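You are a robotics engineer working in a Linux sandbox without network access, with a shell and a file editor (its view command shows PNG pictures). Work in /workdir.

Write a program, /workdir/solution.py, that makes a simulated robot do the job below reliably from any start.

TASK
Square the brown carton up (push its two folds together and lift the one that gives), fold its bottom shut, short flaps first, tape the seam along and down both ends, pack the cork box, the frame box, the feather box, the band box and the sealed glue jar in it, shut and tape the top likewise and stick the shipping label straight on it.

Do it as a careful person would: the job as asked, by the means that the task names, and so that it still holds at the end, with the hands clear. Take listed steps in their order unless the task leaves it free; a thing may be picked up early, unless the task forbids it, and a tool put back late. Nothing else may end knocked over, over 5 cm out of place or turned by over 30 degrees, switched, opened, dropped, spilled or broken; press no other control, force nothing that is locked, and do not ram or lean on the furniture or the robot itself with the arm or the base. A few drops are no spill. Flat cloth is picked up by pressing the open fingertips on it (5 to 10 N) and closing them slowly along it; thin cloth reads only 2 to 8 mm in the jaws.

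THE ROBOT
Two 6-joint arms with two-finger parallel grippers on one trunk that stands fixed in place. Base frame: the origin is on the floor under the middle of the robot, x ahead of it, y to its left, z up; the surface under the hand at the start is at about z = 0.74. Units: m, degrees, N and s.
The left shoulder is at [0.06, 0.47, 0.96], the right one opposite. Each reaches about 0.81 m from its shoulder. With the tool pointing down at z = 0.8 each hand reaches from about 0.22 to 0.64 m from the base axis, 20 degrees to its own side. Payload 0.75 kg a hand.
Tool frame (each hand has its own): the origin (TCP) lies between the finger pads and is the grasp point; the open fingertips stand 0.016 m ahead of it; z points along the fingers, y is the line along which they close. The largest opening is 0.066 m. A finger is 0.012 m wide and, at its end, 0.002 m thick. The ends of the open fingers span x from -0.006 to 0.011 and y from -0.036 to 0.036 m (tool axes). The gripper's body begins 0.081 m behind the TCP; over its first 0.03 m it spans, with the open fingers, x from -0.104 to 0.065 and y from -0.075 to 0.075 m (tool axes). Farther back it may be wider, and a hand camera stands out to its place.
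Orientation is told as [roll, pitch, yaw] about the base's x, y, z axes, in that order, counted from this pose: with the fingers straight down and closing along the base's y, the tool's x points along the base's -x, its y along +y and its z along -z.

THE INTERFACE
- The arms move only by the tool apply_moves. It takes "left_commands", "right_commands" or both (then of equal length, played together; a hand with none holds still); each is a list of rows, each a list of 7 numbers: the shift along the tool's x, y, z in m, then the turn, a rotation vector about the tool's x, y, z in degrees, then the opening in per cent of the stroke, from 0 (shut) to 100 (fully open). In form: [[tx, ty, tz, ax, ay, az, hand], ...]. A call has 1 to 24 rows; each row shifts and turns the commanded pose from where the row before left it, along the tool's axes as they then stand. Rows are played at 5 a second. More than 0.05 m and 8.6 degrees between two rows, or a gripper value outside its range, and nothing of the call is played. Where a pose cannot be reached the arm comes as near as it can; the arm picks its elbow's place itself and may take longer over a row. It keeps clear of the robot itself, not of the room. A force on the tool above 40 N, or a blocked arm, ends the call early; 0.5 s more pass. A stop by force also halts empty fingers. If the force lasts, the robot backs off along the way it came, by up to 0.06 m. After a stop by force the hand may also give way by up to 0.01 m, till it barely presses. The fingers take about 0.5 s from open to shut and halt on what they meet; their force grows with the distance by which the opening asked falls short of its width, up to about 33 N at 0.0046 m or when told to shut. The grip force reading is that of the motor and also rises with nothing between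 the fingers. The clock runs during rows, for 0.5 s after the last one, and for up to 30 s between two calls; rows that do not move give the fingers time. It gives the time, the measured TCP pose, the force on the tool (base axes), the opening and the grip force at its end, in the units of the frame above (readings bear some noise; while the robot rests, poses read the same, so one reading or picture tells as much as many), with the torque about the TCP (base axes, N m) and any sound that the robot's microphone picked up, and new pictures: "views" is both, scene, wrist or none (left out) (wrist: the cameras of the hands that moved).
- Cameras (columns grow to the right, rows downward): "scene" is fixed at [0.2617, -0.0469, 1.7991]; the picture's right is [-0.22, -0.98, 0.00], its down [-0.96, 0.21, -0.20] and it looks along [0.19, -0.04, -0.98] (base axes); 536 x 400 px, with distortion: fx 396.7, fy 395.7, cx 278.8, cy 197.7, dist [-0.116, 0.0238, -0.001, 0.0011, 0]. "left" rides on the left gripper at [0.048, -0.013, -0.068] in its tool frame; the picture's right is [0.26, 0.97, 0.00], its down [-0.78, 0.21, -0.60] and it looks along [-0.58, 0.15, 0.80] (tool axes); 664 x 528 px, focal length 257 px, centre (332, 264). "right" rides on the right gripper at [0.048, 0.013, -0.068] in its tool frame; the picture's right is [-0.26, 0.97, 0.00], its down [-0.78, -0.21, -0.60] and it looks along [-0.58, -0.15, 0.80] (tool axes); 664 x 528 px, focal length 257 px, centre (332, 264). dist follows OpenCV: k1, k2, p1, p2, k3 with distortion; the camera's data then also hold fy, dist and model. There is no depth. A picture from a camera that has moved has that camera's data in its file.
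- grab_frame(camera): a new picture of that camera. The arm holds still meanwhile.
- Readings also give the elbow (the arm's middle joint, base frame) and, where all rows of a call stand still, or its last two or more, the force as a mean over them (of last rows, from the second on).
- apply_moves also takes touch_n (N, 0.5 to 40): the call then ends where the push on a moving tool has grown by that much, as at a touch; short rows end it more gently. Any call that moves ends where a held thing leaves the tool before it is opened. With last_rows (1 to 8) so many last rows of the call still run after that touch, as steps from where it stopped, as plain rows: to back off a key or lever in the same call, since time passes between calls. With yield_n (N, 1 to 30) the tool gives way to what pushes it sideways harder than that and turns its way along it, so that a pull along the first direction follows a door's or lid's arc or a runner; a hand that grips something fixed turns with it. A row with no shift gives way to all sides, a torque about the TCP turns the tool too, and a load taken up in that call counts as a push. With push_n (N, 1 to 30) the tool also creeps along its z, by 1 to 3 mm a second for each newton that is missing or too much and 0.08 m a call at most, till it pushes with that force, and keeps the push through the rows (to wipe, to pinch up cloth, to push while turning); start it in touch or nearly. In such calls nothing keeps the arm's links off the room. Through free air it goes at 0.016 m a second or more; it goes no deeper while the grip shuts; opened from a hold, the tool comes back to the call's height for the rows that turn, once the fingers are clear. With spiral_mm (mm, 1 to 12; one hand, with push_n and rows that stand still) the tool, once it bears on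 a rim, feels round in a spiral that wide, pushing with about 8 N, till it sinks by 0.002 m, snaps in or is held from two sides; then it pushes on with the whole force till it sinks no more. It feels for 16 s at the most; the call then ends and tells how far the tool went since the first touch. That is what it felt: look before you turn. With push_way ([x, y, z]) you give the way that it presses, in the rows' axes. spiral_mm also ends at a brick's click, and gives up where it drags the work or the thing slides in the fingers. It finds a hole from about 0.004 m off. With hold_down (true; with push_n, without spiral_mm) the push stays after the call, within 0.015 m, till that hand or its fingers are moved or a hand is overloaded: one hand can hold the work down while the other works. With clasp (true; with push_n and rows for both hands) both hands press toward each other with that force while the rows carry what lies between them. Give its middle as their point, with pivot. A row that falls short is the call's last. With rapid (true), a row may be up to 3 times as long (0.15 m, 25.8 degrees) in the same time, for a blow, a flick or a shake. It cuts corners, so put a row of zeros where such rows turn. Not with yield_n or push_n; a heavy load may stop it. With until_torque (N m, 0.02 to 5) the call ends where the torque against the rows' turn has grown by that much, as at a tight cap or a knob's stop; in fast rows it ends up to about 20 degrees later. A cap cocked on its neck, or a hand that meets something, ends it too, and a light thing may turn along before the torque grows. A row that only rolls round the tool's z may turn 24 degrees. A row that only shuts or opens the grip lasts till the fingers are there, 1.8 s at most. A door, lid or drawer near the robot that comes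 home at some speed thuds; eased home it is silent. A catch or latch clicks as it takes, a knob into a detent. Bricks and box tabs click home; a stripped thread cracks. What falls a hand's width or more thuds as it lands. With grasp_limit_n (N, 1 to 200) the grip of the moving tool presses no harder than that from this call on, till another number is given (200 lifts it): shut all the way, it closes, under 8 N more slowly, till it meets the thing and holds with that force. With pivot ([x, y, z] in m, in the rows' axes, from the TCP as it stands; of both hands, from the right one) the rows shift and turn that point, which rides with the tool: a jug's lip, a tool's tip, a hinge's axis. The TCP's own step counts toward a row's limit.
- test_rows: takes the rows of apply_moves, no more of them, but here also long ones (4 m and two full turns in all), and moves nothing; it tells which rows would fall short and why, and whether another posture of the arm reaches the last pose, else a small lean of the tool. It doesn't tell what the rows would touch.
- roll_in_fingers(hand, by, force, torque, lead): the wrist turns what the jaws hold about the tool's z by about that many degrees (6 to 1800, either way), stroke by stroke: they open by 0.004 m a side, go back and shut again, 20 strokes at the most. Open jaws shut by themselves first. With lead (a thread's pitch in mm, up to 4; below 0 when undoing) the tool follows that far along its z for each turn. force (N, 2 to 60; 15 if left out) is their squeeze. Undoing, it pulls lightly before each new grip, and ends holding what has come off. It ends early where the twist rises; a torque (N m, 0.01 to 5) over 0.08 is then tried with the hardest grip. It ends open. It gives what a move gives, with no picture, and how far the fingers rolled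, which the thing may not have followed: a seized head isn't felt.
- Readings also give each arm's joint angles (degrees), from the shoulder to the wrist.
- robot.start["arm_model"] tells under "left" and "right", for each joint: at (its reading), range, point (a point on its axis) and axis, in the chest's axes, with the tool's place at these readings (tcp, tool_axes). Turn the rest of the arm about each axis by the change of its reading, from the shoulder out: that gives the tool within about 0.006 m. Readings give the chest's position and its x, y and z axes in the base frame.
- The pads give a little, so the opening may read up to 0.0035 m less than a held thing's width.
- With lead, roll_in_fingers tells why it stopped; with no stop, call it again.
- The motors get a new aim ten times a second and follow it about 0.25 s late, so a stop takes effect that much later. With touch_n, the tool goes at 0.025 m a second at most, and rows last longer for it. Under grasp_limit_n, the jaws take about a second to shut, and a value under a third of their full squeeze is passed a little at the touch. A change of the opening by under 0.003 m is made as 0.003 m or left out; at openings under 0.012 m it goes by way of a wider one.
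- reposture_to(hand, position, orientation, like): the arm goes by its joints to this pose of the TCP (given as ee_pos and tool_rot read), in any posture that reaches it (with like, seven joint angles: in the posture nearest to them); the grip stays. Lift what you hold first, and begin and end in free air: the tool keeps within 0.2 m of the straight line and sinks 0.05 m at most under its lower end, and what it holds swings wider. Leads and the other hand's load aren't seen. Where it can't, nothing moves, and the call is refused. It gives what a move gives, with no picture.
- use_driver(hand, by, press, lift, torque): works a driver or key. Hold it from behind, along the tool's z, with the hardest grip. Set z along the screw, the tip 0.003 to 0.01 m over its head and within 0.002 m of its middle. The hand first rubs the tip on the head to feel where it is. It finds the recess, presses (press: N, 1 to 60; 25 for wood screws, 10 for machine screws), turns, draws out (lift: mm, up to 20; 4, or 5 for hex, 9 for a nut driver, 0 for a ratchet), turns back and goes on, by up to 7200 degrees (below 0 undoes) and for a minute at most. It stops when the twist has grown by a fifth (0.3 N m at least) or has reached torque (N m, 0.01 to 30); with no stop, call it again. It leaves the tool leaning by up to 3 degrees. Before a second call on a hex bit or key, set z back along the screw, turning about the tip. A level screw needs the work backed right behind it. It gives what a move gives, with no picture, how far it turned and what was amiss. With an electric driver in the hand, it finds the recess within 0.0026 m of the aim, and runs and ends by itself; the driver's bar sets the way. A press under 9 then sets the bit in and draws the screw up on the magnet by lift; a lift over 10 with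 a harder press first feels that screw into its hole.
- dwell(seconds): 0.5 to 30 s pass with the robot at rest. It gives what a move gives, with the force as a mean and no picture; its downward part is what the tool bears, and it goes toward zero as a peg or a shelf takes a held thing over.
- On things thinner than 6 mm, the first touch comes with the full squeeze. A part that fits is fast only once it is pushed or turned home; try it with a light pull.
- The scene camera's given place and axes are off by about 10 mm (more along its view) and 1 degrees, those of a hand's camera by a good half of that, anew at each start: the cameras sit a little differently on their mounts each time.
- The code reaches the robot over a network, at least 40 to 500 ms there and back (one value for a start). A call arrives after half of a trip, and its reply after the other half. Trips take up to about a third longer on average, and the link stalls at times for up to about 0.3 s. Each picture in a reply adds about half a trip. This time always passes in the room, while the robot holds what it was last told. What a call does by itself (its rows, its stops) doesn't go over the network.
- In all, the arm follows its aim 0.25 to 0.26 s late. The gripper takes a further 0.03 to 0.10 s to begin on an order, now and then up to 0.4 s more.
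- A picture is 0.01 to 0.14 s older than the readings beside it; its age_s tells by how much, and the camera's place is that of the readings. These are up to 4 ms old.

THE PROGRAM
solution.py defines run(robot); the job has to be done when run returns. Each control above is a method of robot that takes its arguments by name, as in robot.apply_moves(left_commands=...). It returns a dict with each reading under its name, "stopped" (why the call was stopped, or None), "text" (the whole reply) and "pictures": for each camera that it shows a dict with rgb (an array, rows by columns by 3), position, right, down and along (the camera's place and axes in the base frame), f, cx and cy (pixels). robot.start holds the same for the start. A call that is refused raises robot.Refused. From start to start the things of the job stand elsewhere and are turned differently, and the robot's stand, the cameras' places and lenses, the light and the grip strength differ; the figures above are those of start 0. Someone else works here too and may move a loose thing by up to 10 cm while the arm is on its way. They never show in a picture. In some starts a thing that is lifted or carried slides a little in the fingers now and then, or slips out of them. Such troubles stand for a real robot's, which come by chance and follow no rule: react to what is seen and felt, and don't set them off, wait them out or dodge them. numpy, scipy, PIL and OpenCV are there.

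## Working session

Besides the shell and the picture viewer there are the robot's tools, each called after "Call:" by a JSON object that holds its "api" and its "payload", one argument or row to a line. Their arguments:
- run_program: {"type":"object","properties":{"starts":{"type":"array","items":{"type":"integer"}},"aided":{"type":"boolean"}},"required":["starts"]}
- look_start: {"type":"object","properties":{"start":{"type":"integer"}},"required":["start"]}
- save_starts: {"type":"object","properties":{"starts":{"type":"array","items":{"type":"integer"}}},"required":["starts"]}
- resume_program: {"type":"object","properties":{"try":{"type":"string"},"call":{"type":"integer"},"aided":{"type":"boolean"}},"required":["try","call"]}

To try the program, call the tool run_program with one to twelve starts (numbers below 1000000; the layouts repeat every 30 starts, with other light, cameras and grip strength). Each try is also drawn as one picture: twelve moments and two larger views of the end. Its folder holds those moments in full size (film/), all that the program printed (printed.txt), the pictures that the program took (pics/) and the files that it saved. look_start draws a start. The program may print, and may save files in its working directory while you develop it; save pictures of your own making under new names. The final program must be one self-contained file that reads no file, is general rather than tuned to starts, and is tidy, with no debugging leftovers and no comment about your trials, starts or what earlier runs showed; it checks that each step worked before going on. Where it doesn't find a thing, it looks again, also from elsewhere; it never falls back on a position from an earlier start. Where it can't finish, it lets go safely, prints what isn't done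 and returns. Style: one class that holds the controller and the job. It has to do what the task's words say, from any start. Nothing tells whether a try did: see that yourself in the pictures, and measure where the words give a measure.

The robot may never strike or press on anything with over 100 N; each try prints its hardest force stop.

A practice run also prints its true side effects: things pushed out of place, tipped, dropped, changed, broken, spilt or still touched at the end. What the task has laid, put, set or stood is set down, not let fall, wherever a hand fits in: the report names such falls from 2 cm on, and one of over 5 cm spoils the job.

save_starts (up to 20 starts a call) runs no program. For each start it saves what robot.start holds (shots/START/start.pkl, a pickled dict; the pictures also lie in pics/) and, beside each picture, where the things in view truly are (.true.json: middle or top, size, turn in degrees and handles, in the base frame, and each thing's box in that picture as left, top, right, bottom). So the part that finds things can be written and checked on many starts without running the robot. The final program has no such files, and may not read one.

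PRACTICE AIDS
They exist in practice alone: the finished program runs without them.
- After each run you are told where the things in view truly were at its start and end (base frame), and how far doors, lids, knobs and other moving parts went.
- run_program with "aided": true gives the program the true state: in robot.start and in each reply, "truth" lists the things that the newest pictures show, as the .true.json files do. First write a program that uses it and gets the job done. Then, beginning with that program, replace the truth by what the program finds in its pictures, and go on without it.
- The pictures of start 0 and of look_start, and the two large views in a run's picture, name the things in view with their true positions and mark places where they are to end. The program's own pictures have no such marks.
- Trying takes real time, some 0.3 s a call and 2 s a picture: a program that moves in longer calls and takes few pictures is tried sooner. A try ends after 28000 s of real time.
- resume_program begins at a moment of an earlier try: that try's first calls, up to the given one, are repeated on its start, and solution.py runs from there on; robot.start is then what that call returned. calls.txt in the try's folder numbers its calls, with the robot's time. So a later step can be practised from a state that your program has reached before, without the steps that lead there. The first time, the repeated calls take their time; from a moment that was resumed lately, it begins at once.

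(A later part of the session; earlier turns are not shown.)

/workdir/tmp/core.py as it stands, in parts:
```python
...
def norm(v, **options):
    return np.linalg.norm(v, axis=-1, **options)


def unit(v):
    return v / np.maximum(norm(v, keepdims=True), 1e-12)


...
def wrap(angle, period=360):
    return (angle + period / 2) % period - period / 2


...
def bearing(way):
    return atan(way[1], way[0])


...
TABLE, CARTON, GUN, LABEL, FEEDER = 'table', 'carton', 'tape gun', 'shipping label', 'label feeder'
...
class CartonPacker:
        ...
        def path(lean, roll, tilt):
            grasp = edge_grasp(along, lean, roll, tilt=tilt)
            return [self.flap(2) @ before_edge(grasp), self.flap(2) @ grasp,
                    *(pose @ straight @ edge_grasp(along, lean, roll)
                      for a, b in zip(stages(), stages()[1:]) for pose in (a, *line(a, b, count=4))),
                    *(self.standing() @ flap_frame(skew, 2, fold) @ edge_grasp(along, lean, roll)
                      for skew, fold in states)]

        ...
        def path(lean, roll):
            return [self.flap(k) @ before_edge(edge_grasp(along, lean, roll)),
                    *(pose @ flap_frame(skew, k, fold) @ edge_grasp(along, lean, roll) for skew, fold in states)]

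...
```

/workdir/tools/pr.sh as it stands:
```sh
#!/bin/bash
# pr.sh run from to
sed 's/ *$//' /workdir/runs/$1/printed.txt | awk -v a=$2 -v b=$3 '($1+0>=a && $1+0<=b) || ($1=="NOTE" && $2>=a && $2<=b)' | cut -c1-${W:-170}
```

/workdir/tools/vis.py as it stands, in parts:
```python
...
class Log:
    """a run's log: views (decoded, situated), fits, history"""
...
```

```bash
cd /workdir && sed -n 100,260p src/50_vision.py; cat src/90_run.py
```

```text
        `spread` tells how far each of these may be off: shift and turn in `frame`, then the carton's bends.
        """
        spread = np.pad(np.asarray(spread, float), (0, 15 - len(spread)))
        free = np.flatnonzero(spread)
        frame = shift(pose[:3, 3]) if frame is None else frame
        inner, others = np.linalg.solve(frame, pose), self.obstacles([name])

        def model(x):
            step = np.zeros(15)
            step[free] = x * spread[free]
            moved, bends = frame @ motion(step) @ inner, self.bends + step[6:]
            return {colour: moved @ boxes for colour, boxes in self.parts(name, bends).items()}, moved, bends

        x, share = np.zeros(len(free)), 0.0
        samples = {colour: edge_points(boxes, 0.009 if name in (CARTON, GUN) else 0.005)
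                   for colour, boxes in self.parts(name).items() if colour}
        for reach in reaches:
            parts, nudged = model(x)[0], [model(x + 0.001 * e)[0] for e in np.eye(len(x))]
            normal, pull, confirmed, total = np.eye(len(x)), -x, 0, 8
            for colour, (index, places, _) in samples.items():
                screens = np.concatenate([others, *(boxes for key, boxes in parts.items() if key != colour)])
                moved = np.array([on_boxes(other[colour], index, places) for other in nudged])
                for view in views:
                    chosen, pixels, normals = outline(view, parts[colour], samples[colour], screens)
                    if len(chosen) < 4:
                        continue
                    size = norm(moved[0, chosen] - view['pose'][:3, 3]).mean() / view['matrix'][0, 0]
                    span = int(np.clip(reach / size, 3, 40))
                    miss, clarity = nearest_edges(view, colour, pixels, normals, span)
                    slopes = ((project(view, moved[:, chosen]) - pixels) * normals).sum(-1) * 1000
                    weights = np.where(clarity > 0.2, clarity, 0) / (1 + (3 * miss / span) ** 2) ** 2 * 2 / span
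                    normal, pull = normal + (slopes * weights) @ slopes.T, pull + slopes @ (weights * miss)
                    confirmed += ((clarity > 0.2) & (np.abs(miss) < max(1.3, 0.002 / size))).sum()
                    total += len(chosen)
            x, share = x + np.linalg.solve(normal, pull), confirmed / total
        return (share, *model(x)[1:])

    def search(self, name, views, stance, yaws, spread):
        """The best fit of a thing anywhere on the table; `stance` is its pose over the origin before any yaw."""
        parts, scores = self.parts(name), np.zeros((len(yaws), *GRID.shape[:2]))
        for colour in filter(None, parts):
            heights = wireframe(stance @ parts[colour])[:, 2]
            levels, width = ((0.15, 0.9), 21) if name == CARTON and np.ptp(heights) > 0.06 else ((0.5,), 7)
            votes = np.min([top_view(views, colour, heights.min() + level * np.ptp(heights), np.array(self.fixtures))
                            for level in levels], 0)
            for score, yaw in zip(scores, yaws):
                inside = footprint(parts, colour, turn(Z, yaw) @ stance)
                ring = cv2.dilate(inside, np.ones((width, width))) - inside
                score += cv2.filter2D(votes, -1, inside / inside.sum() - ring / ring.sum(), borderType=0)
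        scores[:, (GRID[..., 0] < self.edges[0] - 0.02) | (GRID[..., 1] > self.edges[1] + 0.02)] = 0
        best = (0.0, None, None)
        for _ in range(6):
            k, i, j = np.unravel_index(scores.argmax(), scores.shape)
            scores[max(k - 2, 0):k + 3, norm(GRID - GRID[i, j]) < 0.04] = 0
            scores[:, norm(GRID - GRID[i, j]) < 0.04] *= 0.7
            share, pose, bends = self.fit(name, views, shift(GRID[i, j]) @ turn(Z, yaws[k]) @ stance, spread)
            if 0.3 < share < 0.6:
                share, pose, bends = self.fit(name, views, pose, spread)
            strayed = norm((pose - {**self.fallen, **self.place}.get(name, pose))[:2, 3])
            doubt = 0.15 * (strayed > 0.15 and name in self.place) + 0.2 * (strayed > 0.6)
            best = max(best, (share - doubt, pose, bends), key=first)
            if best[0] > 0.72 or scores.max() < 0.15:
                break
        return best

    def resting(self, attitude, name=CARTON):
        """A thing's pose when it rests on the table over the origin."""
        corners = [apply(box, CORNERS) for box in attitude @ self.body(name)]
        return raised(attitude, self.table - np.min(corners, (0, 1))[2])

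    def stances(self, name):
        """The ways in which a thing may rest on the table, each with the yaws that tell its poses apart."""
        if name == CARTON and name in self.place:
            others = ((0, np.arange(40, 220, 10)), (90, np.arange(-180, 180, 10)), (180, np.arange(-150, 30, 10)))
            return [(shift(self.place[name][:3, 3] * (-1, -1, 0)) @ self.place[name], np.arange(-80, 81, 10)),
                    *((self.resting(turn(X, angle)), yaws) for angle, yaws in others
                      if self.bends[0] > 20 and not self.packed and abs(cos(angle) - self.place[name][2, 2]) > 0.03
                      and (angle < 180 or self.bends[5] > 45))]
        rest = shift((self.table + RESTING[name]) * Z)
        if name == CARTON:
            return [(rest @ turn(X, 90), np.arange(-170, 0, 10))]
        yaws = bearing(self.place.get(name, rest)[:3, 0]) + np.arange(-90, 270 if name == GUN else 90, 10)
        lost = name in self.fallen and name not in self.place
        return [(rest, np.zeros(1) if name == JAR else yaws),
                *((self.resting(attitude, name), yaws) for attitude in FALLEN.get(name, ()) if lost)]

    def find(self, name, views, spread=ON_TABLE):
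        """Brings a thing's place up to date from views, wherever it now is; tells whether it was seen."""
        found = (0.0,)
        if name in self.place:
            share, pose, bends = self.fit(name, views, self.place[name], spread)
            steadied = name == CARTON and any(self.force[hand].any() or self.clamped(hand) and hand not in self.held
                                              for hand in HANDS)
            found = share + 0.2 * steadied, pose, bends
        for k, (stance, yaws) in enumerate(self.stances(name)):
            if found[0] < ((0.6, 0.4) if name == CARTON else (0.72, 0.9))[k > 0]:
                found = max(found, self.search(name, views, stance, yaws, spread), key=first)
        if found[0] < (0.4 if name in self.fallen else 0.5):
            return False
        _, self.place[name], self.bends = found
        if name == LABEL:
            self.place[FEEDER] = self.place[LABEL]
        return True

    def look_around(self):
        """Views of the whole table, from above and from the hands that are free."""
        free = [hand for hand in HANDS if not (self.force[hand].any() or self.clamped(hand))]
        self.stand_back(*free)
        views = self.look('scene')
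        for hand, target in itertools.product(free, (vec(0.42, 0, 0), vec(0.48, 0.28, 0))):
            self.aim_camera(hand, target * (1, SIDE[hand], 1) + self.table * Z, -45 * SIDE[hand], away=0.35)
            views += self.look(hand)
            self.park(hand)
        return views

    def see(self, name, cameras=('scene', *HANDS), spread=ON_TABLE):
        """Looks at a thing, if need be from elsewhere; tells how far it is from where it was thought to be."""
        before = self.place.get(name, np.eye(4))
        if self.find(name, self.look(*cameras), spread):
            step = between(before, self.place[name])
            return norm(step[:3]) + 0.001 * norm(step[3:]) * (name != JAR)
        if not self.find(name, self.look_around(), spread):
            raise RuntimeError(f'the {name} is not to be seen')
        return np.inf

    def seek_fallen(self, name):
        """Finds a thing that has slipped out of the fingers."""
        self.fallen[name] = self.place.pop(name, self.fallen[name])
        spot = vec(*self.fallen[name][:2, 3], self.table)
        hand = LEFT if spot[1] > 0 else RIGHT
        views = self.look_around()
        self.aim_camera(hand, spot, -45 * SIDE[hand], 75, 0.32)
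        views += self.look(hand)
        self.park(hand)
        if not self.find(name, views, (0.03, 0.03, 0.01, 4, 4, 15)):
            raise RuntimeError(f'the {name} has fallen and is not to be seen')

    def review(self):
        """Checks from above that the loose things are still where they were."""
        views = self.look('scene')
        for name in (GUN, LABEL, *GOODS):
            if name not in self.packed and not self.holds(name):
                points = wireframe(self.place[name] @ self.body(name))
                if (in_sight(views[0], points, self.obstacles([name])).mean() > 0.7
                        and self.fit(name, views, self.place[name], [1e-5], reaches=[0.008])[0] < 0.35):
                    self.find(name, views)

    def survey(self):
        """Calibrates, then finds the table and everything on it."""
        views, points = self.calibrate()
        self.unknown = []
        names = (CARTON, LABEL, GUN, *GOODS)
        missing = [name for name in names if not self.find(name, views, (0.03, 0.03, 0.01, 0, 0, 15))]
        if len(missing) == len(names):
            raise RuntimeError('nothing is to be seen on the table')
        self.table = np.percentile([self.place[n][2, 3] - RESTING[n] for n in names if n not in missing], 70)
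        for name in self.place:
            self.place[name][2, 3] = self.table + RESTING.get(name, RESTING[LABEL])
        green = top_view(views, 'table', self.table, self.obstacles()) > 0.5
        self.edges = vec(GRID[green.sum(1) > 30, 0, 0].min(), GRID[0, green.sum(0) > 20, 1].max())

    # ------------------------------------------------------------------ the job

    def release_carton(self, hand):
        """Lowers the carton to the table, unless the other hand still has it, and lets go of its flap."""
        pose = self.pose_of(CARTON)
        if not self.clamped(OTHER[hand]):
            self.go_by(hand, self.resting(pose)[:3, 3] - pose[:3, 3], 0.005)
            self.place[CARTON] = self.resting(pose)
        self.leave_flap(hand)

    def clear_hand(self, hand):
        """Sets down what a hand holds and takes it off the work."""
        if self.has_lost(hand):
            name, _ = self.held.pop(hand)
            if name != CARTON:
                self.fallen[name] = self.tool(hand)
                del self.place[name]
            self.grip(hand, 0.03, grasp_limit_n=200)
            self.go_by(hand, np.clip(self.table + 0.1 - self.tool(hand)[2, 3], 0, 0.06) * Z)
        elif self.clamped(hand) and self.held.get(hand, (CARTON,))[0] == CARTON:
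            self.release_carton(hand)
        self.withdraw(hand)
        name = self.held.get(hand, (None,))[0]
        if name == GUN:
            self.put_gun_back()
        elif name in GOODS:
            self.put_aside(hand)
        self.park(hand)

    def let_go_safely(self):
        """Clears both hands, an empty one first, however often that is interrupted."""
        waiting = sorted(HANDS, key=self.held.__contains__)
        for hand in waiting * 3:
            if hand in waiting:
                try:
                    self.forget_aims()
                    self.clear_hand(hand)
                    waiting.remove(hand)
                except (RuntimeError, self.robot.Refused) as trouble:
                    print(f'While clearing the {hand} hand: {trouble}.')

    def take_stock(self):
        """Finds out how a mishap has left the carton and the loose things."""
        spread, pose = LYING, self.place[CARTON]
        if self.upright():
            spread, self.place[CARTON] = STANDING, self.standing(pose[:2, 3], bearing(pose[:3, 0]))
        if not self.find(CARTON, self.look('scene'), spread):
            views, expected = self.look_around(), self.bends[[1, 3]]
            for folds in (expected, (53, 53), (-12, 53), (-12, -12), (90, 90), expected):
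                self.bends[[1, 3]] = folds
                if self.find(CARTON, views, spread):
                    break
            else:
                raise RuntimeError('the carton is not to be seen')
        for name in self.fallen.keys() - self.packed:
            self.seek_fallen(name)
            self.lay_flat(name)
        self.review()
        if self.upright() and self.bends[[1, 3]].min() < 70:
            self.see_long_flaps()

    def attempt(self, step, tries=5):
        """Does a step; after a mishap the hands let go, the table is looked over and the step is taken up again."""
        for k in range(1, tries + 1):
            try:
                if k > 1 and CARTON in self.place:
                    self.take_stock()
                return step()
            except (RuntimeError, self.robot.Refused) as trouble:
                print(f'Mishap: {trouble}.')
                self.trace('MISHAP')
                self.let_go_safely()
                if k == tries:
                    raise

    def steps(self):
        return [('find the things', self.survey), ('open the carton', self.open_carton),
                ('square the carton up', self.square_walls), ('fold the short bottom flaps', self.fold_short_flaps),
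                ('shut and tape the bottom', self.seal), ('turn the carton over', self.turn_over),
                *((f'pack the {name}', functools.partial(self.pack, name)) for name in SLOTS),
                ('fold the short top flaps', self.fold_short_flaps), ('shut and tape the top', self.seal),
                ('lay the label on', self.lay_label), ('rub the label down', self.rub_label)]

    def run(self):
        steps = self.steps()
        for k, (_, step) in enumerate(steps):
            try:
                self.attempt(step)
            except (RuntimeError, self.robot.Refused) as trouble:
                print(f'Gave up, because {trouble}. Not done: {", ".join(what for what, _ in steps[k:])}.')
                return
        print('The carton is packed, taped and labelled.')


def run(robot):
    CartonPacker(robot).run()
```

```bash
cd /workdir && grep -n "^HANGING\|^STANDING\|^LYING\|^ON_TABLE\|HANGING\b" src/*.py | cut -c1-200; for r in runs/120_start{107,209,222,229,233,237,276,279} runs/119_start20*; do echo == $r; awk '/^STEP 2/{f=1} /^STEP 3/{f=0} f' $r/printed.txt | sed -n 2,4p | cut -c1-130; done; tools/pr.sh 120_start237 60 315 | cut -c1-150 | grep -v " grip " | head -60; S=370 python3 tools/vis.py 120_start206 145 166
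```

```text
src/20_shapes.py:207:ON_TABLE = (0.03, 0.03, 0, 0, 0, 15)
src/20_shapes.py:208:LYING = (0.03, 0.03, 0.01, 0, 0, 15, 15, *[3] * 8)
src/20_shapes.py:209:STANDING = (0.03, 0.03, 0.001, 0, 0, 10, 3, 8, 3, 8, 3, *[1.5] * 4)
src/20_shapes.py:211:HANGING = (0.02, 0.02, 0.01, 4, 4, 8, 15, *[3] * 8)
src/72_stand.py:111:            self.take_flap(LEFT, grasps[LEFT], HANGING)
src/72_stand.py:117:            self.see(CARTON, spread=HANGING)
src/76_pack.py:77:        self.take_flap(LEFT, grasps[LEFT], HANGING)
== runs/120_start107
  114 see carto sh0.84 x1 d2 at 501,-148,804/-98 nz0 err 1,-1,-1/-0.2 sq 54(54) 
  127 see carto sh0.90 x1 d5 at 387,-128,877/143 nz-89 err 1,1,-0/0.4 sq 56(56) bb-2
  132 peak at 390,-122,877/149 nz-88 err -3,-6,0/-6.1 sq 135(56) rb-11 l e7,3,-2 F7,-6,-2 r e-8,10,-2 F-13,-2,-3
== runs/120_start209
  174 see carto sh0.87 x1 d3 at 437,-225,802/-114 nz-0 err -2,-2,0/0.2 sq 52(52) 
  186 see carto sh0.65 x1 d8 at 386,-129,876/144 nz-86 err -0,0,7/-0.3 sq 55(55) bb-2
  191 peak at 393,-122,877/150 nz-89 err -6,-6,6/-6.3 sq 135(55) rb-11 l e11,6,2 F7,-3,-3 r e-9,11,-0 F-15,-1,-5
== runs/120_start222
  152 see carto sh0.90 x1 d2 at 483,-228,803/-109 nz0 err 1,-1,-1/0.0 sq 54(54) 
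  164 see carto sh0.68 x1 d10 at 385,-126,877/143 nz-88 err 1,1,8/-0.1 sq 56(56) bb-3
  169 peak at 392,-125,874/149 nz-88 err -6,-0,11/-6.4 sq 135(56) rb-6 l e10,4,2 F8,-6,-0 r e-6,9,-2 F-15,-3,-3
== runs/120_start229
  97 see carto sh0.90 x1 d3 at 506,-146,804/-93 nz-0 err -1,-4,-2/-0.0 sq 52(53) 
  109 see carto sh0.67 x1 d8 at 387,-128,878/143 nz-85 err -1,-2,4/-0.1 sq 56(55) bb-2
  114 peak at 394,-120,881/150 nz-89 err -7,-9,1/-6.4 sq 135(55) rb-11 l e10,4,1 F8,-5,-2 r e-9,10,-2 F-15,-2,-4
== runs/120_start233
  152 see carto sh0.81 x1 d1 at 455,-221,805/-111 nz0 err 2,0,-1/-0.1 sq 53(54) 
  165 see carto sh0.55 x1 d8 at 386,-125,878/142 nz-88 err 1,-1,5/1.0 sq 56(55) bb-2
  170 peak at 389,-123,879/149 nz-89 err -2,-2,4/-5.9 sq 135(55) rb-10 l e8,5,-0 F7,-3,-2 r e-7,7,-1 F-14,-1,-3
== runs/120_start237
  317 see carto sh0.89 x1 d1 at 440,-244,805/-111 nz-0 err 2,-0,-2/-0.0 sq 54(55) 
  329 see carto sh0.68 x1 d7 at 386,-130,879/143 nz-87 err 1,-0,-2/-0.0 sq 56(57) bb-2
  334 peak at 390,-123,881/149 nz-89 err -3,-8,-4/-6.9 sq 135(57) rb-11 l e9,5,0 F7,-4,-3 r e-8,10,0 F-14,-0,-3
== runs/120_start276
  211 see carto sh0.86 x1 d1 at 441,-237,802/-120 nz-0 err 4,0,0/1.0 sq 54(54) 
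  223 see carto sh0.85 x1 d6 at 384,-129,875/142 nz-87 err 1,-0,0/0.9 sq 56(56) bb-3
  228 peak at 389,-125,876/149 nz-89 err -4,-5,-1/-5.8 sq 135(56) rb-12 l e7,3,-2 F7,-5,-1 r e-7,8,-1 F-14,-2,-4
== runs/120_start279
  161 see carto sh0.87 x1 d2 at 524,-168,802/-96 nz-0 err 0,0,-2/-0.2 sq 53(53) 
  174 see carto sh0.59 x1 d10 at 386,-128,878/143 nz-87 err -0,0,4/0.6 sq 56(55) bb-2
  179 peak at 393,-121,879/149 nz-88 err -7,-7,4/-5.2 sq 135(55) rb-8 l e11,5,1 F9,-6,-2 r e-7,10,-1 F-16,-2,-4
== runs/119_start200
  109 see carto sh0.86 x1 d1 at 457,-144,805/-96 nz-0 err 0,-0,-1/0.0 sq 53(53) 
  122 see carto sh0.78 x1 d10 at 386,-131,878/143 nz-86 err -1,0,0/0.2 sq 56(56) bb-2
  127 peak at 391,-124,879/149 nz-89 err -5,-7,-1/-6.1 sq 135(56) rb-12 l e10,5,1 F7,-5,-4 r e-7,8,-2 F-10,2,-1
== runs/119_start201
  142 see carto sh0.89 x1 d2 at 426,-221,803/-116 nz-0 err 1,-1,-2/0.2 sq 54(55) 
  154 see carto sh0.71 x1 d12 at 381,-126,876/143 nz-86 err 3,-1,0/-0.0 sq 56(56) bb-3
  159 peak at 390,-122,879/149 nz-89 err -6,-5,-2/-6.5 sq 135(56) rb-12 l e11,4,-1 F7,-6,-3 r e-6,7,-0 F-15,-1,-3
== runs/119_start202
  132 see carto sh0.86 x1 d1 at 443,-242,806/-118 nz0 err 1,-0,-1/-0.0 sq 52(53) 
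  144 see carto sh0.55 x1 d10 at 383,-125,880/143 nz-86 err 1,-2,6/1.9 sq 56(55) bb-2
  149 peak at 390,-122,880/149 nz-89 err -6,-5,6/-5.0 sq 135(55) rb-8 l e7,3,-1 F8,-9,-1 r e-6,9,-1 F-12,-2,-3
== runs/119_start203
  152 see carto sh0.85 x1 d2 at 457,-222,805/-110 nz0 err 3,-1,-2/0.6 sq 53(54) 
  165 see carto sh0.59 x1 d9 at 383,-128,879/143 nz-87 err 4,-2,5/1.5 sq 56(52) bb-3
  170 peak at 388,-117,882/149 nz-88 err -1,-13,2/-5.2 sq 135(52) rb-6 l e11,4,1 F10,-9,-2 r e-10,14,0 F-16,1,-2
  61 see carto sh0.90 x1 d2 at 399,-300,747/-99 nz0 err 1,-0,-1/0.1 sq 2(2)
  67 see cork  sh0.89 x1 d2 err -0,0,0/0
  70 see cork  sh0.89 x1 d0 err -0,0,0/0
  83 see cork  sh0.82 x1 d1 err -1,1,0/-0
  88 see frame sh0.85 x1 d3 err -1,-1,-0/0
  91 see frame sh0.86 x1 d3 err 1,1,-0/0
  103 see frame sh0.77 x1 d2 err -2,-1,-0/-0
  109 see glue  sh0.88 x1 d1 err -1,0,-0/-0
  112 see glue  sh0.93 x1 d2 err 1,0,-0/-0
  125 see glue  sh0.88 x1 d2 err -1,-0,-0/-0
  130 see carto sh0.84 x1 d1 at 399,-300,747/-99 nz0 err 2,-1,-1/-0.0 sq 2(2)
  138 see carto sh0.87 x1 d11 at 417,-271,747/-104 nz-0 err 2,-1,-1/-0.1 sq 2(2)
  142 see carto sh0.83 x1 d0 at 417,-271,747/-104 nz-0 err 2,-1,-1/0.1 sq 2(2)
  150 see carto sh0.92 x1 d10 at 415,-269,747/-108 nz0 err 2,-1,-1/0.1 sq 2(2)
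  154 see carto sh0.92 x1 d0 at 415,-269,747/-108 nz0 err 2,-1,-1/0.1 sq 2(2)
  162 see carto sh0.92 x1 d6 at 419,-271,747/-108 nz-0 err 2,-1,-1/0.0 sq 2(2)
  166 see carto sh0.92 x1 d0 at 419,-271,747/-108 nz-0 err 2,-1,-1/0.0 sq 2(2)
  174 see carto sh0.92 x1 d5 at 420,-271,747/-108 nz-0 err 2,-1,-1/0.1 sq 2(2)
  178 see carto sh0.92 x1 d0 at 420,-271,747/-108 nz-0 err 2,-1,-1/0.1 sq 2(2)
  186 see carto sh0.92 x1 d5 at 420,-271,747/-108 nz0 err 2,-1,-1/0.2 sq 2(2)
  190 see carto sh0.93 x1 d0 at 420,-271,747/-108 nz0 err 2,-1,-1/0.2 sq 2(2)
  198 see carto sh0.91 x1 d5 at 420,-271,747/-108 nz-0 err 2,-1,-1/0.1 sq 2(2)
  202 see carto sh0.92 x1 d0 at 420,-271,747/-108 nz-0 err 2,-1,-1/0.1 sq 2(2)
  210 see carto sh0.91 x1 d5 at 420,-271,747/-108 nz-0 err 1,-1,-1/0.1 sq 2(2)
  214 see carto sh0.89 x1 d0 at 420,-271,747/-108 nz-0 err 1,-1,-1/0.0 sq 2(2)
  222 see carto sh0.89 x1 d3 at 422,-270,747/-108 nz0 err 2,-1,-1/0.2 sq 2(2)
  226 see carto sh0.89 x1 d0 at 422,-270,747/-108 nz0 err 2,-1,-1/0.2 sq 2(2)
  234 see carto sh0.91 x1 d2 at 423,-270,747/-108 nz0 err 2,-1,-1/-0.0 sq 2(2)
  238 see carto sh0.91 x1 d0 at 423,-270,747/-108 nz0 err 2,-1,-1/0.0 sq 2(2)
  246 see carto sh0.91 x1 d2 at 423,-270,747/-108 nz-0 err 2,-1,-1/-0.0 sq 2(2)
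  250 see carto sh0.90 x1 d0 at 423,-270,747/-108 nz-0 err 1,-1,-1/0.0 sq 2(2)
  258 see carto sh0.92 x1 d3 at 424,-270,747/-108 nz-0 err 1,-1,-1/-0.0 sq 2(2)
  262 see carto sh0.92 x1 d0 at 424,-270,747/-108 nz-0 err 2,-1,-1/-0.1 sq 2(2)
  270 see carto sh0.90 x1 d3 at 421,-271,747/-109 nz0 err 1,-1,-1/0.0 sq 2(2)
  274 see carto sh0.90 x1 d0 at 421,-271,747/-109 nz0 err 2,-1,-1/0.0 sq 2(2)
  282 see carto sh0.89 x1 d2 at 424,-270,747/-109 nz0 err 2,-1,-1/0.1 sq 2(2)
  288 see carto sh0.92 x1 d1 at 424,-270,747/-109 nz-0 err 1,0,-0/0.1 sq 2(2)
  294 in at 427,-271,747/-111 nz-0 err -2,1,-0/2.0 sq 2(2)  l e1,1,-0 F-3,8,5 r e0,1,3 F1,-0,3
  296 see carto sh0.90 x1 d8 at 428,-273,747/-111 nz0 err 1,0,-0/0.2 sq 2(2)
  300 z2.3 at 429,-273,747/-111 nz0 err 1,-0,-0/0.2 sq 2(2)  l e-3,0,-2 F-4,7,19 r e3,-0,-0 F-4,1,3
  301 z0.8 at 429,-273,747/-111 nz0 err 0,-0,-1/-0.0 sq 2(2)  l e-3,-0,-1 F-4,6,19 r e2,-4,-2 F-6,-6,2
  303 lift 0.87 0.62 at 436,-255,796/-111 nz-1 err -0,-1,-2/-0.0 sq 43(42) rb3 l e-3,-0,-1 F-4,5,19 r e1,-1,-1 F-2,-2,-6
  305 top at 462,-186,817/-111 nz-0 err -26,-69,-23/-0.1 sq 104(42) rb3 l e-3,-0,-1 F-4,5,18 r e2,0,-1 F-5,-4,2
  314 see carto sh0.88 x1 d1 at 440,-244,805/-111 nz-0 err 1,0,-1/-0.0 sq 54(54)
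```

View /workdir/tmp/a.png

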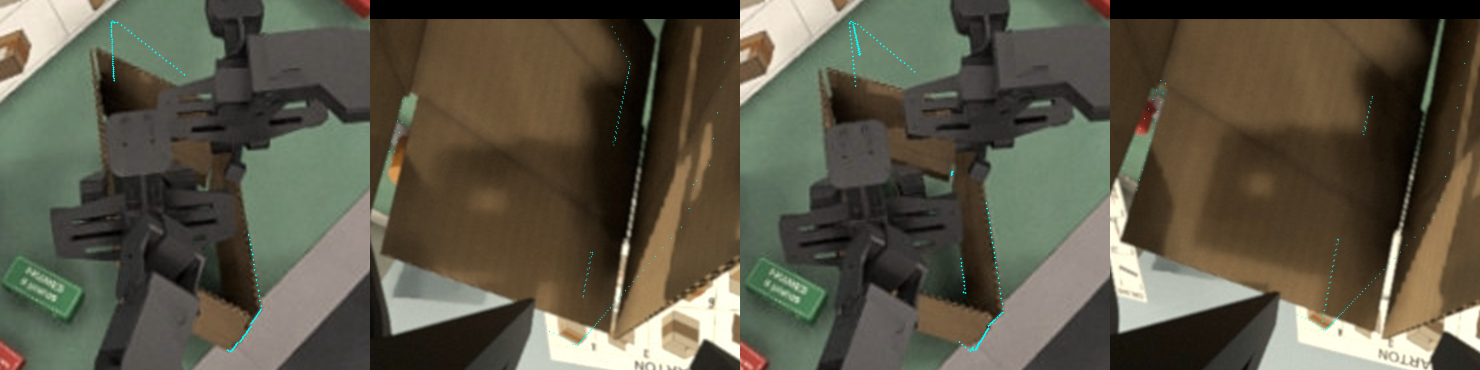

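```bash
cd /workdir && cat src/70_setup.py; sed -n 200,216p src/20_shapes.py
```

```text
    # ------------------------------------------------------------------ squaring the carton up

    def flat_pose(self):
        """The carton's pose when it is pressed flat on the wall that it lies on."""
        return self.place[CARTON] @ shift(WIDTH / 2 * (heading(2) - heading(self.bends[0])))

    def see_flat(self, *cameras):
        """Looks at the flat carton, which stays a little open once its fold has been lifted."""
        return self.see(CARTON, ('scene', *cameras), LYING if self.bends[0] > 4 else ON_TABLE)

    def pin_pose(self, flat, hold, height=0.0, inward=0.0):
        """The left hand's shut fingertips on the strip of the lower layer that the upper one leaves bare."""
        spot = apply(flat, (-0.055, 0, SHORT_HINGE + FLAP - inward))
        spot[2] = self.table + BOARD + height
        return tip_at(spot, turn(Z, bearing(-flat[:3, 2])) @ pointing(*hold), vec(0.005, -0.002, 0))

    def lift_pose(self, flat, hold, angle, radius=0.14):
        """The right hand's lower fingertip under the fold that gives, with the walls opened by an angle."""
        along, (slope, swing, side) = flat[:3, 0], hold
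        hinge = apply(flat, (0.03, 0, 0.085)) * (1, 1, 0) + (self.table + BOARD) * Z
        spot = hinge + radius * (cos(angle) * along + sin(angle) * Z) + 0.005 * (sin(angle) * along - cos(angle) * Z)
        attitude = pointing(bearing(-along) + swing, max(35, slope - 0.8 * angle), 90 * side)
        return tip_at(spot, attitude, -side * STROKE / 2 * Y)

    def cramped(self, flats):
        """By how much the flat carton lacks room, on its way through poses or when it opens in the last one."""
        gaps = [distance(wireframe(self.place[name] @ self.body(name)), np.array(flats) @ SHEET).min() * weight
                for name, weight in ((GUN, 0.5), (FEEDER, 2), (LABEL, 0.5))]
        overhang = self.edges[0] - 0.01 - apply(flats[-1], (0, 0, LONG_HINGE + FLAP))[0]
        return np.maximum([overhang, *np.negative(gaps)], 0).sum()

    def plan_squaring(self):
        """A place for the flat carton where both hands can open it, the next stop on the way and the room needed."""
        here, plans = self.flat_pose(), []
        staying = [wireframe(self.place[name] @ self.body(name)) for name in GOODS
                   if name not in self.in_the_way(self.work_room())]
        for x, y, yaw in itertools.product(np.arange(0.43, 0.52, 0.01), np.arange(-0.22, -0.05, 0.02),
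                                           range(-125, -79, 5)):
            flat = shift((x, y, here[2, 3])) @ turn(Z, yaw) @ shift(WIDTH / 2 * X) @ turn(X, 90)
            hold = next((hold for hold in PIN_HOLDS if self.pin_margin(flat, hold) > 7), None)
            step, part = between(here, flat), line(here, flat, 1, 30)[0]
            for stop in (part, shift(flat[:3, 3] - part[:3, 3]) @ part) if hold else ():
                way = [*line(here, stop, count=3), *line(stop, flat, count=3)]
                room = np.array([*way @ SHEET, *self.hand_room(self.pin_pose(flat, hold), 0)])
                moved = sum(distance(points, room).min() < 0.003 for points in staying)
                cost = 60 * norm(step[:3]) + 0.1 * norm(step[3:]) + 5 * moved
                plans.append((cost + 500 * self.cramped(way) + 1000 * self.cramped([flat]), flat, stop, room))
        for _, flat, stop, room in sorted(plans, key=first):
            if self.squaring_grips(flat, list(GOODS))[0] > 6:
                return flat, stop, room
        raise RuntimeError('there is no place to open the carton')

    def pin_margin(self, flat, hold):
        """How well the left hand reaches the strip, with the lower aim of its push clear of the robot's stand."""
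        q, spheres = self.posture(LEFT, self.pin_pose(flat, hold), 1), hand_spheres(0)
        aim = raised(forward(LEFT, q - self.offset[LEFT])[0], -0.035)
        room = distance(apply(aim, spheres[:, :3]), STAND)[:, 0] - spheres[:, 3]
        return min(self.leeway(LEFT, q), 1000 * room.min() + 3)

    def squaring_grips(self, flat, skip=()):
        """The margin with which the hands can open the carton where it lies, and how each is best held."""
        skip = (CARTON, *HANDS, *skip)
        pin = max(PIN_HOLDS, key=lambda hold: min(self.pin_margin(flat, hold), 7))
        _, left = self.choose(LEFT, [[self.pin_pose(flat, pin, 0, inward) for inward in (-0.005, 0.008)]], 0, 0, skip)
        holds = list(itertools.product((50, 60, 70), (0, -15, 15), (1, -1)))
        stages = (4, 0.165), (2, 0.14), (12, 0.14), (25, 0.14), (25, 0.18), (50, 0.165), (110, 0.165)
        lifts = [[self.lift_pose(flat, hold, *stage) for stage in stages] for hold in holds]
        j, right = self.choose(RIGHT, lifts, 0.1 * np.abs(holds).sum(1), STROKE, skip, enough=10)
        return min(left, right, self.pin_margin(flat, pin)), pin, holds[j]

    def slide_flat(self, target):
        """Slides the flat carton toward a pose under the right hand's fingertips; small circles let it turn."""
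        def hold(pose, azimuth):
            return tip_at(apply(pose, (-0.01, 0.005, 0)), pointing(bearing(pose[:3, 0]) + azimuth, 86))

        azimuth, = self.best(RIGHT, zip(range(0, 360, 30)),
                             lambda azimuth: [hold(self.flat_pose(), azimuth), hold(target, azimuth)],
                             lambda azimuth: 0.02 * abs(azimuth - 120), opening=STROKE)
        self.move(RIGHT, raised(hold(self.flat_pose(), azimuth), 0.045 + WIDTH * sin(self.bends[0])), STROKE)
        if self.see_flat(RIGHT) > 0.02:
            return
        twist = wrap(bearing(target[:3, 0]) - bearing(self.place[CARTON][:3, 0]))
        start, end = hold(self.flat_pose(), azimuth), hold(target, azimuth + np.clip(0.6 * twist, -12, 12))
        self.touch(RIGHT, start, -Z)
        self.press(RIGHT, -10 * Z)
        circles = round(abs(twist) / 8)
        path = line(start, end, count=max(16 * circles, len(line(start, end, 0.006))))
        angles = np.linspace(0, 360 * circles, len(path) + 1)[1:]
        path = np.array([shift(0.008 * min(1, angle / 120, (angles[-1] - angle) / 120) * heading(angle)) @ pose
                         for angle, pose in zip(angles, path)])
        self.play({RIGHT: path}, {RIGHT: 5 * unit(np.diff(path[:, :3, 3], axis=0, prepend=[start[:3, 3]])) - 10 * Z})
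        self.press(RIGHT, 0 * Z)
        self.go_by(RIGHT, 0.06 * Z)
        self.opened(target, self.bends[0] / 2 + 1)
        self.see_flat(RIGHT)

    def touch(self, hand, target, way):
        """Brings a hand up to a surface, the last part slowly and along `way`."""
        self.go(hand, shift(-0.016 * way) @ target, 0.015)
        self.trim(hand)
        self.go(hand, target, 0.004)

    def open_carton(self):
        """Pushes the right fold toward the left one and lifts it, while the left hand holds the lower layer."""
        self.see_flat()
        heights = itertools.cycle((0.003, 0.0045, 0.0015))
        for _ in range(15):
            if self.bends[0] > 25:
                return
            target, stop, room = self.plan_squaring()
            self.make_room([*room, *self.work_room()])
            here = self.flat_pose()
            if (norm(between(here, target)[:3]) > 0.03 or self.squaring_grips(here)[0] < 3
                    or self.cramped([here]) > self.cramped([target]) + 0.012):
                self.slide_flat(stop)
            else:
                self.lift_fold(next(heights))
        raise RuntimeError('the carton does not open')

    def opened(self, flat, angle):
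        """Notes that the walls have opened by an angle over a front wall that has stayed put."""
        self.place[CARTON] = flat @ shift(WIDTH / 2 * (heading(angle) - heading(2)))
        self.bends[0] = angle

    def is_opening(self, flat):
        """Whether the walls have followed the lifting finger."""
        views, shares = self.look('scene', LEFT), []
        for angle in (2, 42):
            self.opened(flat, angle)
            shares.append(self.fit(CARTON, views, self.place[CARTON], (0.01, 0.01, 0.004, 0, 0, 4, 3))[0])
        self.trace('lift %.2f %.2f' % (shares[1], shares[0]))
        return shares[1] > max(0.5, shares[0] + 0.1)

    def lift_fold(self, height):
        """One try at opening the flat carton, with the left fingers coming in at a height."""
        def hover():
            grips = self.squaring_grips(self.flat_pose())
            self.move(RIGHT, raised(self.lift_pose(self.flat_pose(), grips[2], 4, 0.165), 0.06), STROKE)
            return grips

        _, pin, _ = hover()
        self.move(LEFT, self.pin_pose(self.flat_pose(), pin, 0.065, -0.006), 0)
        if self.see_flat(*HANDS) > 0.01:
            return
        flat = self.flat_pose()
        self.touch(LEFT, self.pin_pose(flat, pin, height + 0.003, -0.008), -Z)
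        self.go(LEFT, self.pin_pose(flat, pin, height + 0.002, -0.006), 0.001)
        self.trim(LEFT)
        self.go(LEFT, self.pin_pose(flat, pin, height, 0.002), 0.002)
        self.trace('in')
        self.go(LEFT, self.pin_pose(flat, pin, 0, 0.008), 0.0008, force=-16 * Z)
        self.see_flat(*HANDS)
        flat, (_, _, hold) = self.flat_pose(), hover()
        rise, self.rise = self.rise, self.rise + 0.0015  # If the fingertip digs in, it has to come higher.
        self.touch(RIGHT, raised(self.lift_pose(flat, hold, 2, 0.158), rise), -Z)
        self.trace('z%.1f' % (1e3 * (apply(self.tool(RIGHT), (.004, -hold[2] * .035, .016))[2] - self.table)))
        self.go(RIGHT, raised(self.lift_pose(flat, hold, 2.3), rise), 0.003)
        self.rise = 0.7 * rise
        self.trace('z%.1f' % (1e3 * (apply(self.tool(RIGHT), (.004, -hold[2] * .035, .016))[2] - self.table)))
        self.play({RIGHT: [self.lift_pose(flat, hold, angle) for angle in np.arange(3, 46, 2)]})
        if not self.is_opening(flat):
            self.press(LEFT, 0 * Z)
            self.go(LEFT, self.pin_pose(flat, pin, 0.005, -0.008), 0.004)
            self.play({RIGHT: [self.lift_pose(flat, hold, angle) for angle in np.arange(43, 3, -2.5)]})
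            self.go(RIGHT, self.lift_pose(flat, hold, 4, 0.17), 0.01)
            self.opened(flat, 8)
        else:
            arc = [self.lift_pose(flat, hold, angle, 0.148 - angle / 4000) for angle in np.arange(48, 106, 3)]
            self.play({RIGHT: arc})
            self.wait(10)
            self.trace('top')
            self.play({RIGHT: arc[::-1]})
            self.go(RIGHT, self.lift_pose(flat, hold, 25, 0.19), 0.01)
            self.press(LEFT, 0 * Z)
            self.go_by(LEFT, 0.012 * Z, 0.004)
            self.opened(flat, 54)
        self.go(LEFT, self.pin_pose(flat, pin, 0.065, -0.008), 0.015)
        self.go(LEFT, self.pin_pose(flat, pin, 0.1, -0.03), 0.015)
        self.park(LEFT)
        self.see(CARTON, ('scene', RIGHT), LYING)

    def work_room(self):
        """The space in which the carton is stood up, shut and turned over, and the space that it then walls off."""
        return [shift((*WORK_SPOT, self.table)) @ box for box in (
            turn(Z, WORK_YAW) @ block((0, 0, 0), (0.33, 0.22, 0.2)), block((0.02, -0.02, 0), (0.28, 0.29, 0.2)),
            block((0.25, -0.07, 0), (0.2, 0.34, 0.2)))]

PEELING = ((0, 0, 0.006), (-0.02, 0, 0.012), (-0.04, 0, 0.03), (-0.06, 0, 0.11))
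LAYING = ((0.023, 0, 0.1), (0.023, 0, 0.064), (0.012, 0, 0.045), (0.004, 0, 0.025), (0.001, 0, 0.012))

CELL = 0.005
GRID = np.stack(np.meshgrid(np.arange(0.15, 0.85, CELL), np.arange(-0.8, 0.55, CELL), 0, indexing='ij'), -1)[:, :, 0]
CORNERS = np.array(list(itertools.product((-1, 1), repeat=3)))
# How far a thing may be from where it is thought to be: shift, turn, then the carton's bends.
ON_TABLE = (0.03, 0.03, 0, 0, 0, 15)
LYING = (0.03, 0.03, 0.01, 0, 0, 15, 15, *[3] * 8)
STANDING = (0.03, 0.03, 0.001, 0, 0, 10, 3, 8, 3, 8, 3, *[1.5] * 4)
INSIDE = (0.01, 0.01, 0.003, 3, 5, 10)
HANGING = (0.02, 0.02, 0.01, 4, 4, 8, 15, *[3] * 8)


def first(items):
    return items[0]
```

```bash
cd /workdir && for r in runs/11[0-9]_* runs/120_*; do [ -f $r/log.pkl ] || continue; echo -n "$(basename $r | sed 's/_start/:/')=$(awk '/^STEP 1 /{f=1} /^STEP 2/{f=0} f' $r/printed.txt | grep -c 'see carto')/$(awk '/^STEP 2 /{f=1} f' $r/printed.txt | sed -n 2p | sed 's/.*sq \([0-9]*\).*/\1/') "; done; echo; sed -n '/def bear_on/,/^    def [a-z_]*(self/p;/def press(/,/^    def [a-z_]*(self/p' src/40_motion.py; grep -n "    def " src/40_motion.py | cut -c1-130
```

```text
110:27=8/54 110:28=16/54 110:29=8/52 110:30=12/53 110:32=10/52 110:33=8/53 110:34=6/53 110:35=8/52 110:36=8/54 110:37=6/40 111:31=14/53 111:38=8/52 111:39=12/53 111:40=6/53 111:41=6/42 111:42=6/53 111:46=10/53 111:53=6/53 111:54=10/53 111:62=10/53 112:43=8/53 112:44=17/53 112:45=8/53 112:47=6/54 112:48=8/52 112:49=4/52 112:50=6/53 112:51=8/53 112:71=6/52 112:72=6/53 118:106=14/53 118:107=6/54 118:213=29/ 118:219=8/54 118:224=8/53 118:238=10/54 118:248=10/54 118:272=10/54 119:107=6/54 119:200=6/53 119:201=8/54 119:202=6/52 119:203=6/53 119:213=8/54 119:218=10/53 119:266=11/54 120:107=6/54 120:206=6/39 120:209=10/52 120:222=6/54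 120:229=4/52 120:233=6/53 120:237=30/54 120:276=8/54 120:279=8/53 
    def press(self, hand, force, rows=5):
        self.play({hand: [self.goal(hand)] * rows}, {hand: force})

    def grip(self, hand, opening, **options):
5:    def __init__(self, robot):
39:    def read_pose(self, hand):
44:    def joints(self, hand):
50:    def tool(self, hand):
54:    def goal(self, hand):
58:    def lag(self, hand):
61:    def posture(self, hand, poses, bend=None):
64:    def leeway(self, hand, q):
72:    def gap(self, hand):
77:    def command(self, hand, q, force):
92:    def guess_commands(self):
99:    def play(self, paths, forces=None, **options):
121:    def send(self, rows, **options):
149:    def forget_aims(self):
155:    def clamped(self, hand):
159:    def has_lost(self, hand):
163:    def go(self, hand, target, pace=0.03, swing=7.0, force=None):
167:    def go_by(self, hand, offset, pace=0.03):
170:    def go_both(self, targets, pace=0.02, swing=6.0, forces=None):
174:    def press(self, hand, force, rows=5):
177:    def grip(self, hand, opening, **options):
181:    def trim(self, *hands):
187:    def wait(self, seconds):
192:    def pose_of(self, name):
198:    def holds(self, name):
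201:    def parts(self, name, bends=None):
207:    def body(self, name):
210:    def obstacles(self, skip=()):
215:    def carried(self, hand, opening=None):
224:    def gauge(self, hand, opening=None, skip=(), working=False):
235:        def room(q):
247:    def margins(self, hand, poses, skip):
255:    def choose(self, hand, paths, costs=0.0, opening=None, skip=(), bend=1, enough=14):
267:    def best(self, hand, options, path, cost=None, **settings):
276:    def route(self, hand, end):
282:        def free(a, b):
306:    def reposture(self, hand, q):
315:    def travel(self, hand, end):
334:    def move(self, hand, target, opening=None, bend=1):
343:    def park(self, *hands):
348:    def withdraw(self, hand):
366:    def stand_back(self, *hands):
```

```bash
cd /workdir && cat src/dev.py | head -80; cat > tmp/sl.py <<'E'
import sys,re; sys.path.insert(0,'/workdir/tools')
from vis import *
for d in sorted(glob.glob('/workdir/runs/1[12]*/log.pkl')):
    run=d.split('/')[-2]
    if int(run[:3])<112: continue
    try: L=Log(run)
    except Exception: continue
    last=None; s=''
    for f in L.F:
        if f[1]!=CARTON or f[0]<61: continue
        if f[5][2][0]>20: break
        pr=pickle.loads(f[6])['place'][CARTON]; got=f[5][1]
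        if last is not None and norm(pr[:2,3]-last[:2,3])>.001:
            v=(pr-last)[:3,3]; u=unit(v); e=(got-pr)[:3,3]
            s+=' [%d,%d:%d,%d,%d]'%(1e3*norm(v),wrap(bearing(pr[:3,0])-bearing(last[:3,0])),1e3*e@u,1e3*np.cross(u,e)[2],wrap(bearing(got[:3,0])-bearing(pr[:3,0])))
        last=got
    print(run[9:],s[:230])
E
python3 tmp/sl.py
```

```text
import pickle, time, traceback, zlib, resource
np.set_printoptions(precision=3, suppress=True, linewidth=200)
F = lambda v, k=1: ','.join('%.0f' % (x * k) for x in v)
TRUE = {CARTON: 'brown carton', GUN: 'red tape gun', JAR: 'sealed glue jar'}


class Spy:
    def __init__(s, robot):
        s.r, s.start, s.Refused, s.n, s.T, s.hist = robot, robot.start, robot.Refused, 0, {}, []

    def __getattr__(s, name):
        def call(**k):
            r = getattr(s.r, name)(**k); s.n += 1
            if r.get('truth'): s.T = {t['name']: t for t in r['truth']}
            s.hist.append((s.n, {a: b for a, b in r.items() if a != 'pictures'}, dict(s.P.aim), [f.name for f in traceback.extract_stack()][-8:]))
            x = [l[:160] for l in r['text'].split('\n') if not l.startswith(('time_s', 'left_', 'right_', 'chest', 'left joints allow', 'right joints allow', 'stops so far', 'heard: rip'))]
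            if x and name != 'grab_frame': print('  NOTE', s.n, *x)
            return r
        return call


class Dev(CartonPacker):
    sh = np.zeros(3); views = []; fits = []; marks = {}

    def true_carton(s):
        T = {k.replace('brown carton ', ''): t for k, t in s.robot.T.items() if 'brown carton' in k}
        a = [180 - t['now'] if k == 'back wall' else t['now'] for k, t in T.items() if 'wall' in k]
        if len(T) < 4 or not a: return None
        d, o = vec(cos(a[0]), 0, sin(a[0])), vec(sin(a[0]), 0, -cos(a[0])); A, P = [], []
        W = {'front': -.075 * d - .00175 * Z, 'back': .075 * d + .00175 * Z, 'left': -.105 * X - .00175 * o, 'right': .105 * X + .00175 * o}
        for k, t in T.items():
            w = k.split()
            if k == 'brown carton': A.append(W['front']); P.append(t['centre'])
            elif w[-1] == 'wall': A.append(W[w[0]]); P.append(t['centre'])
            elif w[-1] == 'flap': A.append(W[w[0]] + Y * (.0505 if w[0] in ('front', 'back') else .047) * (1 if w[1] == 'top' else -1)); P.append(t['pivot'])
        A, P = np.array(A), np.array(P); R = Rotation.align_vectors(P - P.mean(0), A - A.mean(0))[0].as_matrix()
        return P.mean(0) - R @ A.mean(0) + s.sh, R, a[0], ' '.join(k[0] + k.split()[1][0] + '%.0f' % t['now'] for k, t in sorted(T.items(), key=lambda x: x[0].split()[1:2]) if 'flap' in k and abs(t['now']) > 2)

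    def err(s, name):
        p = s.pose_of(name)
        if name == CARTON:
            t = s.true_carton()
            if not t: return '?'
            return f'at {F(t[0], 1e3)}/{bearing(t[1][:, 0]):.0f} nz{np.degrees(np.arcsin(t[1][2, 1])):.0f} err {F(p[:3, 3] - t[0], 1e3)}/{wrap(bearing(p[:3, 0]) - bearing(t[1][:, 0]), 180):.1f} sq {t[2]:.0f}({s.bends[0]:.0f}) {t[3]}'
        t = s.robot.T.get(TRUE.get(name, name))
        if not t: return '?'
        if name == LABEL: return f"yaw {t['yaw'] + 90:.0f}({bearing(p[:3, 0]):.1f}) off {F((vec(*t['centre']) + s.sh - p[:3, 3]) @ p[:3, :3], 1e3)} tilt{t['tilt']} {t['foot_top_z']}"
        return f"err {F(apply(p, vec(-.1405, .0495, 0) * (name == GUN)) - t['centre'] - s.sh, 1e3)}/{wrap(bearing(p[:3, 0]) - t['yaw'], 90) * (name != JAR):.0f}" + f" tilt{t['tilt']}" * bool(t['tilt'])

    def trace(s, tag='', name=CARTON):
        if not isinstance(s.robot, Spy): return
        if tag == 'MISHAP': import sys; tag += ' ' + ' '.join(f'{f.name}:{f.lineno}' for f in traceback.extract_tb(sys.exc_info()[2])[1:])
        if s.err(name) == '?' and 'truth' in s.robot.start: s.robot.grab_frame(camera='scene')
        print(' ', s.robot.n, tag, s.err(name), *[h[0] + ' e' + F(s.tool(h)[:3, 3] - s.goal(h)[:3, 3], 1e3) + ' F' + F(s.reply[h + '_ft_force']) for h in HANDS if abs(s.goal(h)[1, 3]) < .55])

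    def look(s, *c):
        V = super().look(*c)
        for v in V: v['id'] = len(s.views); s.views.append({**v, 'n': s.robot.n, 'rgb': cv2.imencode('.png', v['rgb'])[1], 'truth': s.robot.T})
        return V

    def state(s): return pickle.dumps({k: v for k, v in s.__dict__.items() if k not in ('robot', 'reply')})

    def fit(s, name, views, *a, **k):
        r = super().fit(name, views, *a, **k); s.share = r[0]
        s.fits.append((s.robot.n, name, [v['id'] for v in views], a, k, r, s.state())); return r

    def see(s, name, *a, **k):
        n = len(s.fits); r = super().see(name, *a, **k)
        print(' ', s.robot.n, 'see', name[:5], 'sh%.2f x%d d%.0f' % (s.share, len(s.fits) - n, r * 1e3), s.err(name)); return r

    def survey(s):
        super().survey(); T = {k: t for v in s.views for k, t in v['truth'].items()}
        if T:
            s.sh = np.mean([s.place[n][:3, 3] - T[TRUE.get(n, n)]['centre'] for n in (*GOODS, LABEL)], 0); s.robot.T = T
            print('  sh', F(s.sh, 1e3), 'edges', s.edges, *[n[:3] + ' ' + s.err(n) for n in s.place if n != FEEDER])


def run(robot):
    spy = Spy(robot); spy.P = P = Dev(spy); k0 = 0
43  [2,-25:-8,3,3] [6,-24:3,8,-3]
44  [5,-24:2,0,-1] [3,-22:-10,7,-1]
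45  [24,-15:8,5,1] [16,-17:9,10,3]
47  [4,-20:2,-5,0]
48  [25,-27:-11,5,3] [12,-3:-3,-1,-1]
49 
50  [17,-9:-2,1,2]
51  [9,-12:-7,-3,2] [8,-2:-1,1,0]
71  [69,4:3,0,0]
72  [66,-14:0,4,0]Traceback (most recent call last):
  File "/workdir/tmp/sl.py", line 12, in <module>
    pr=pickle.loads(f[6])['place'][CARTON]; got=f[5][1]
       ~~~~~~~~~~~~~~~~~~~~~~~~~~~^^^^^^^^
KeyError: 'carton'
```

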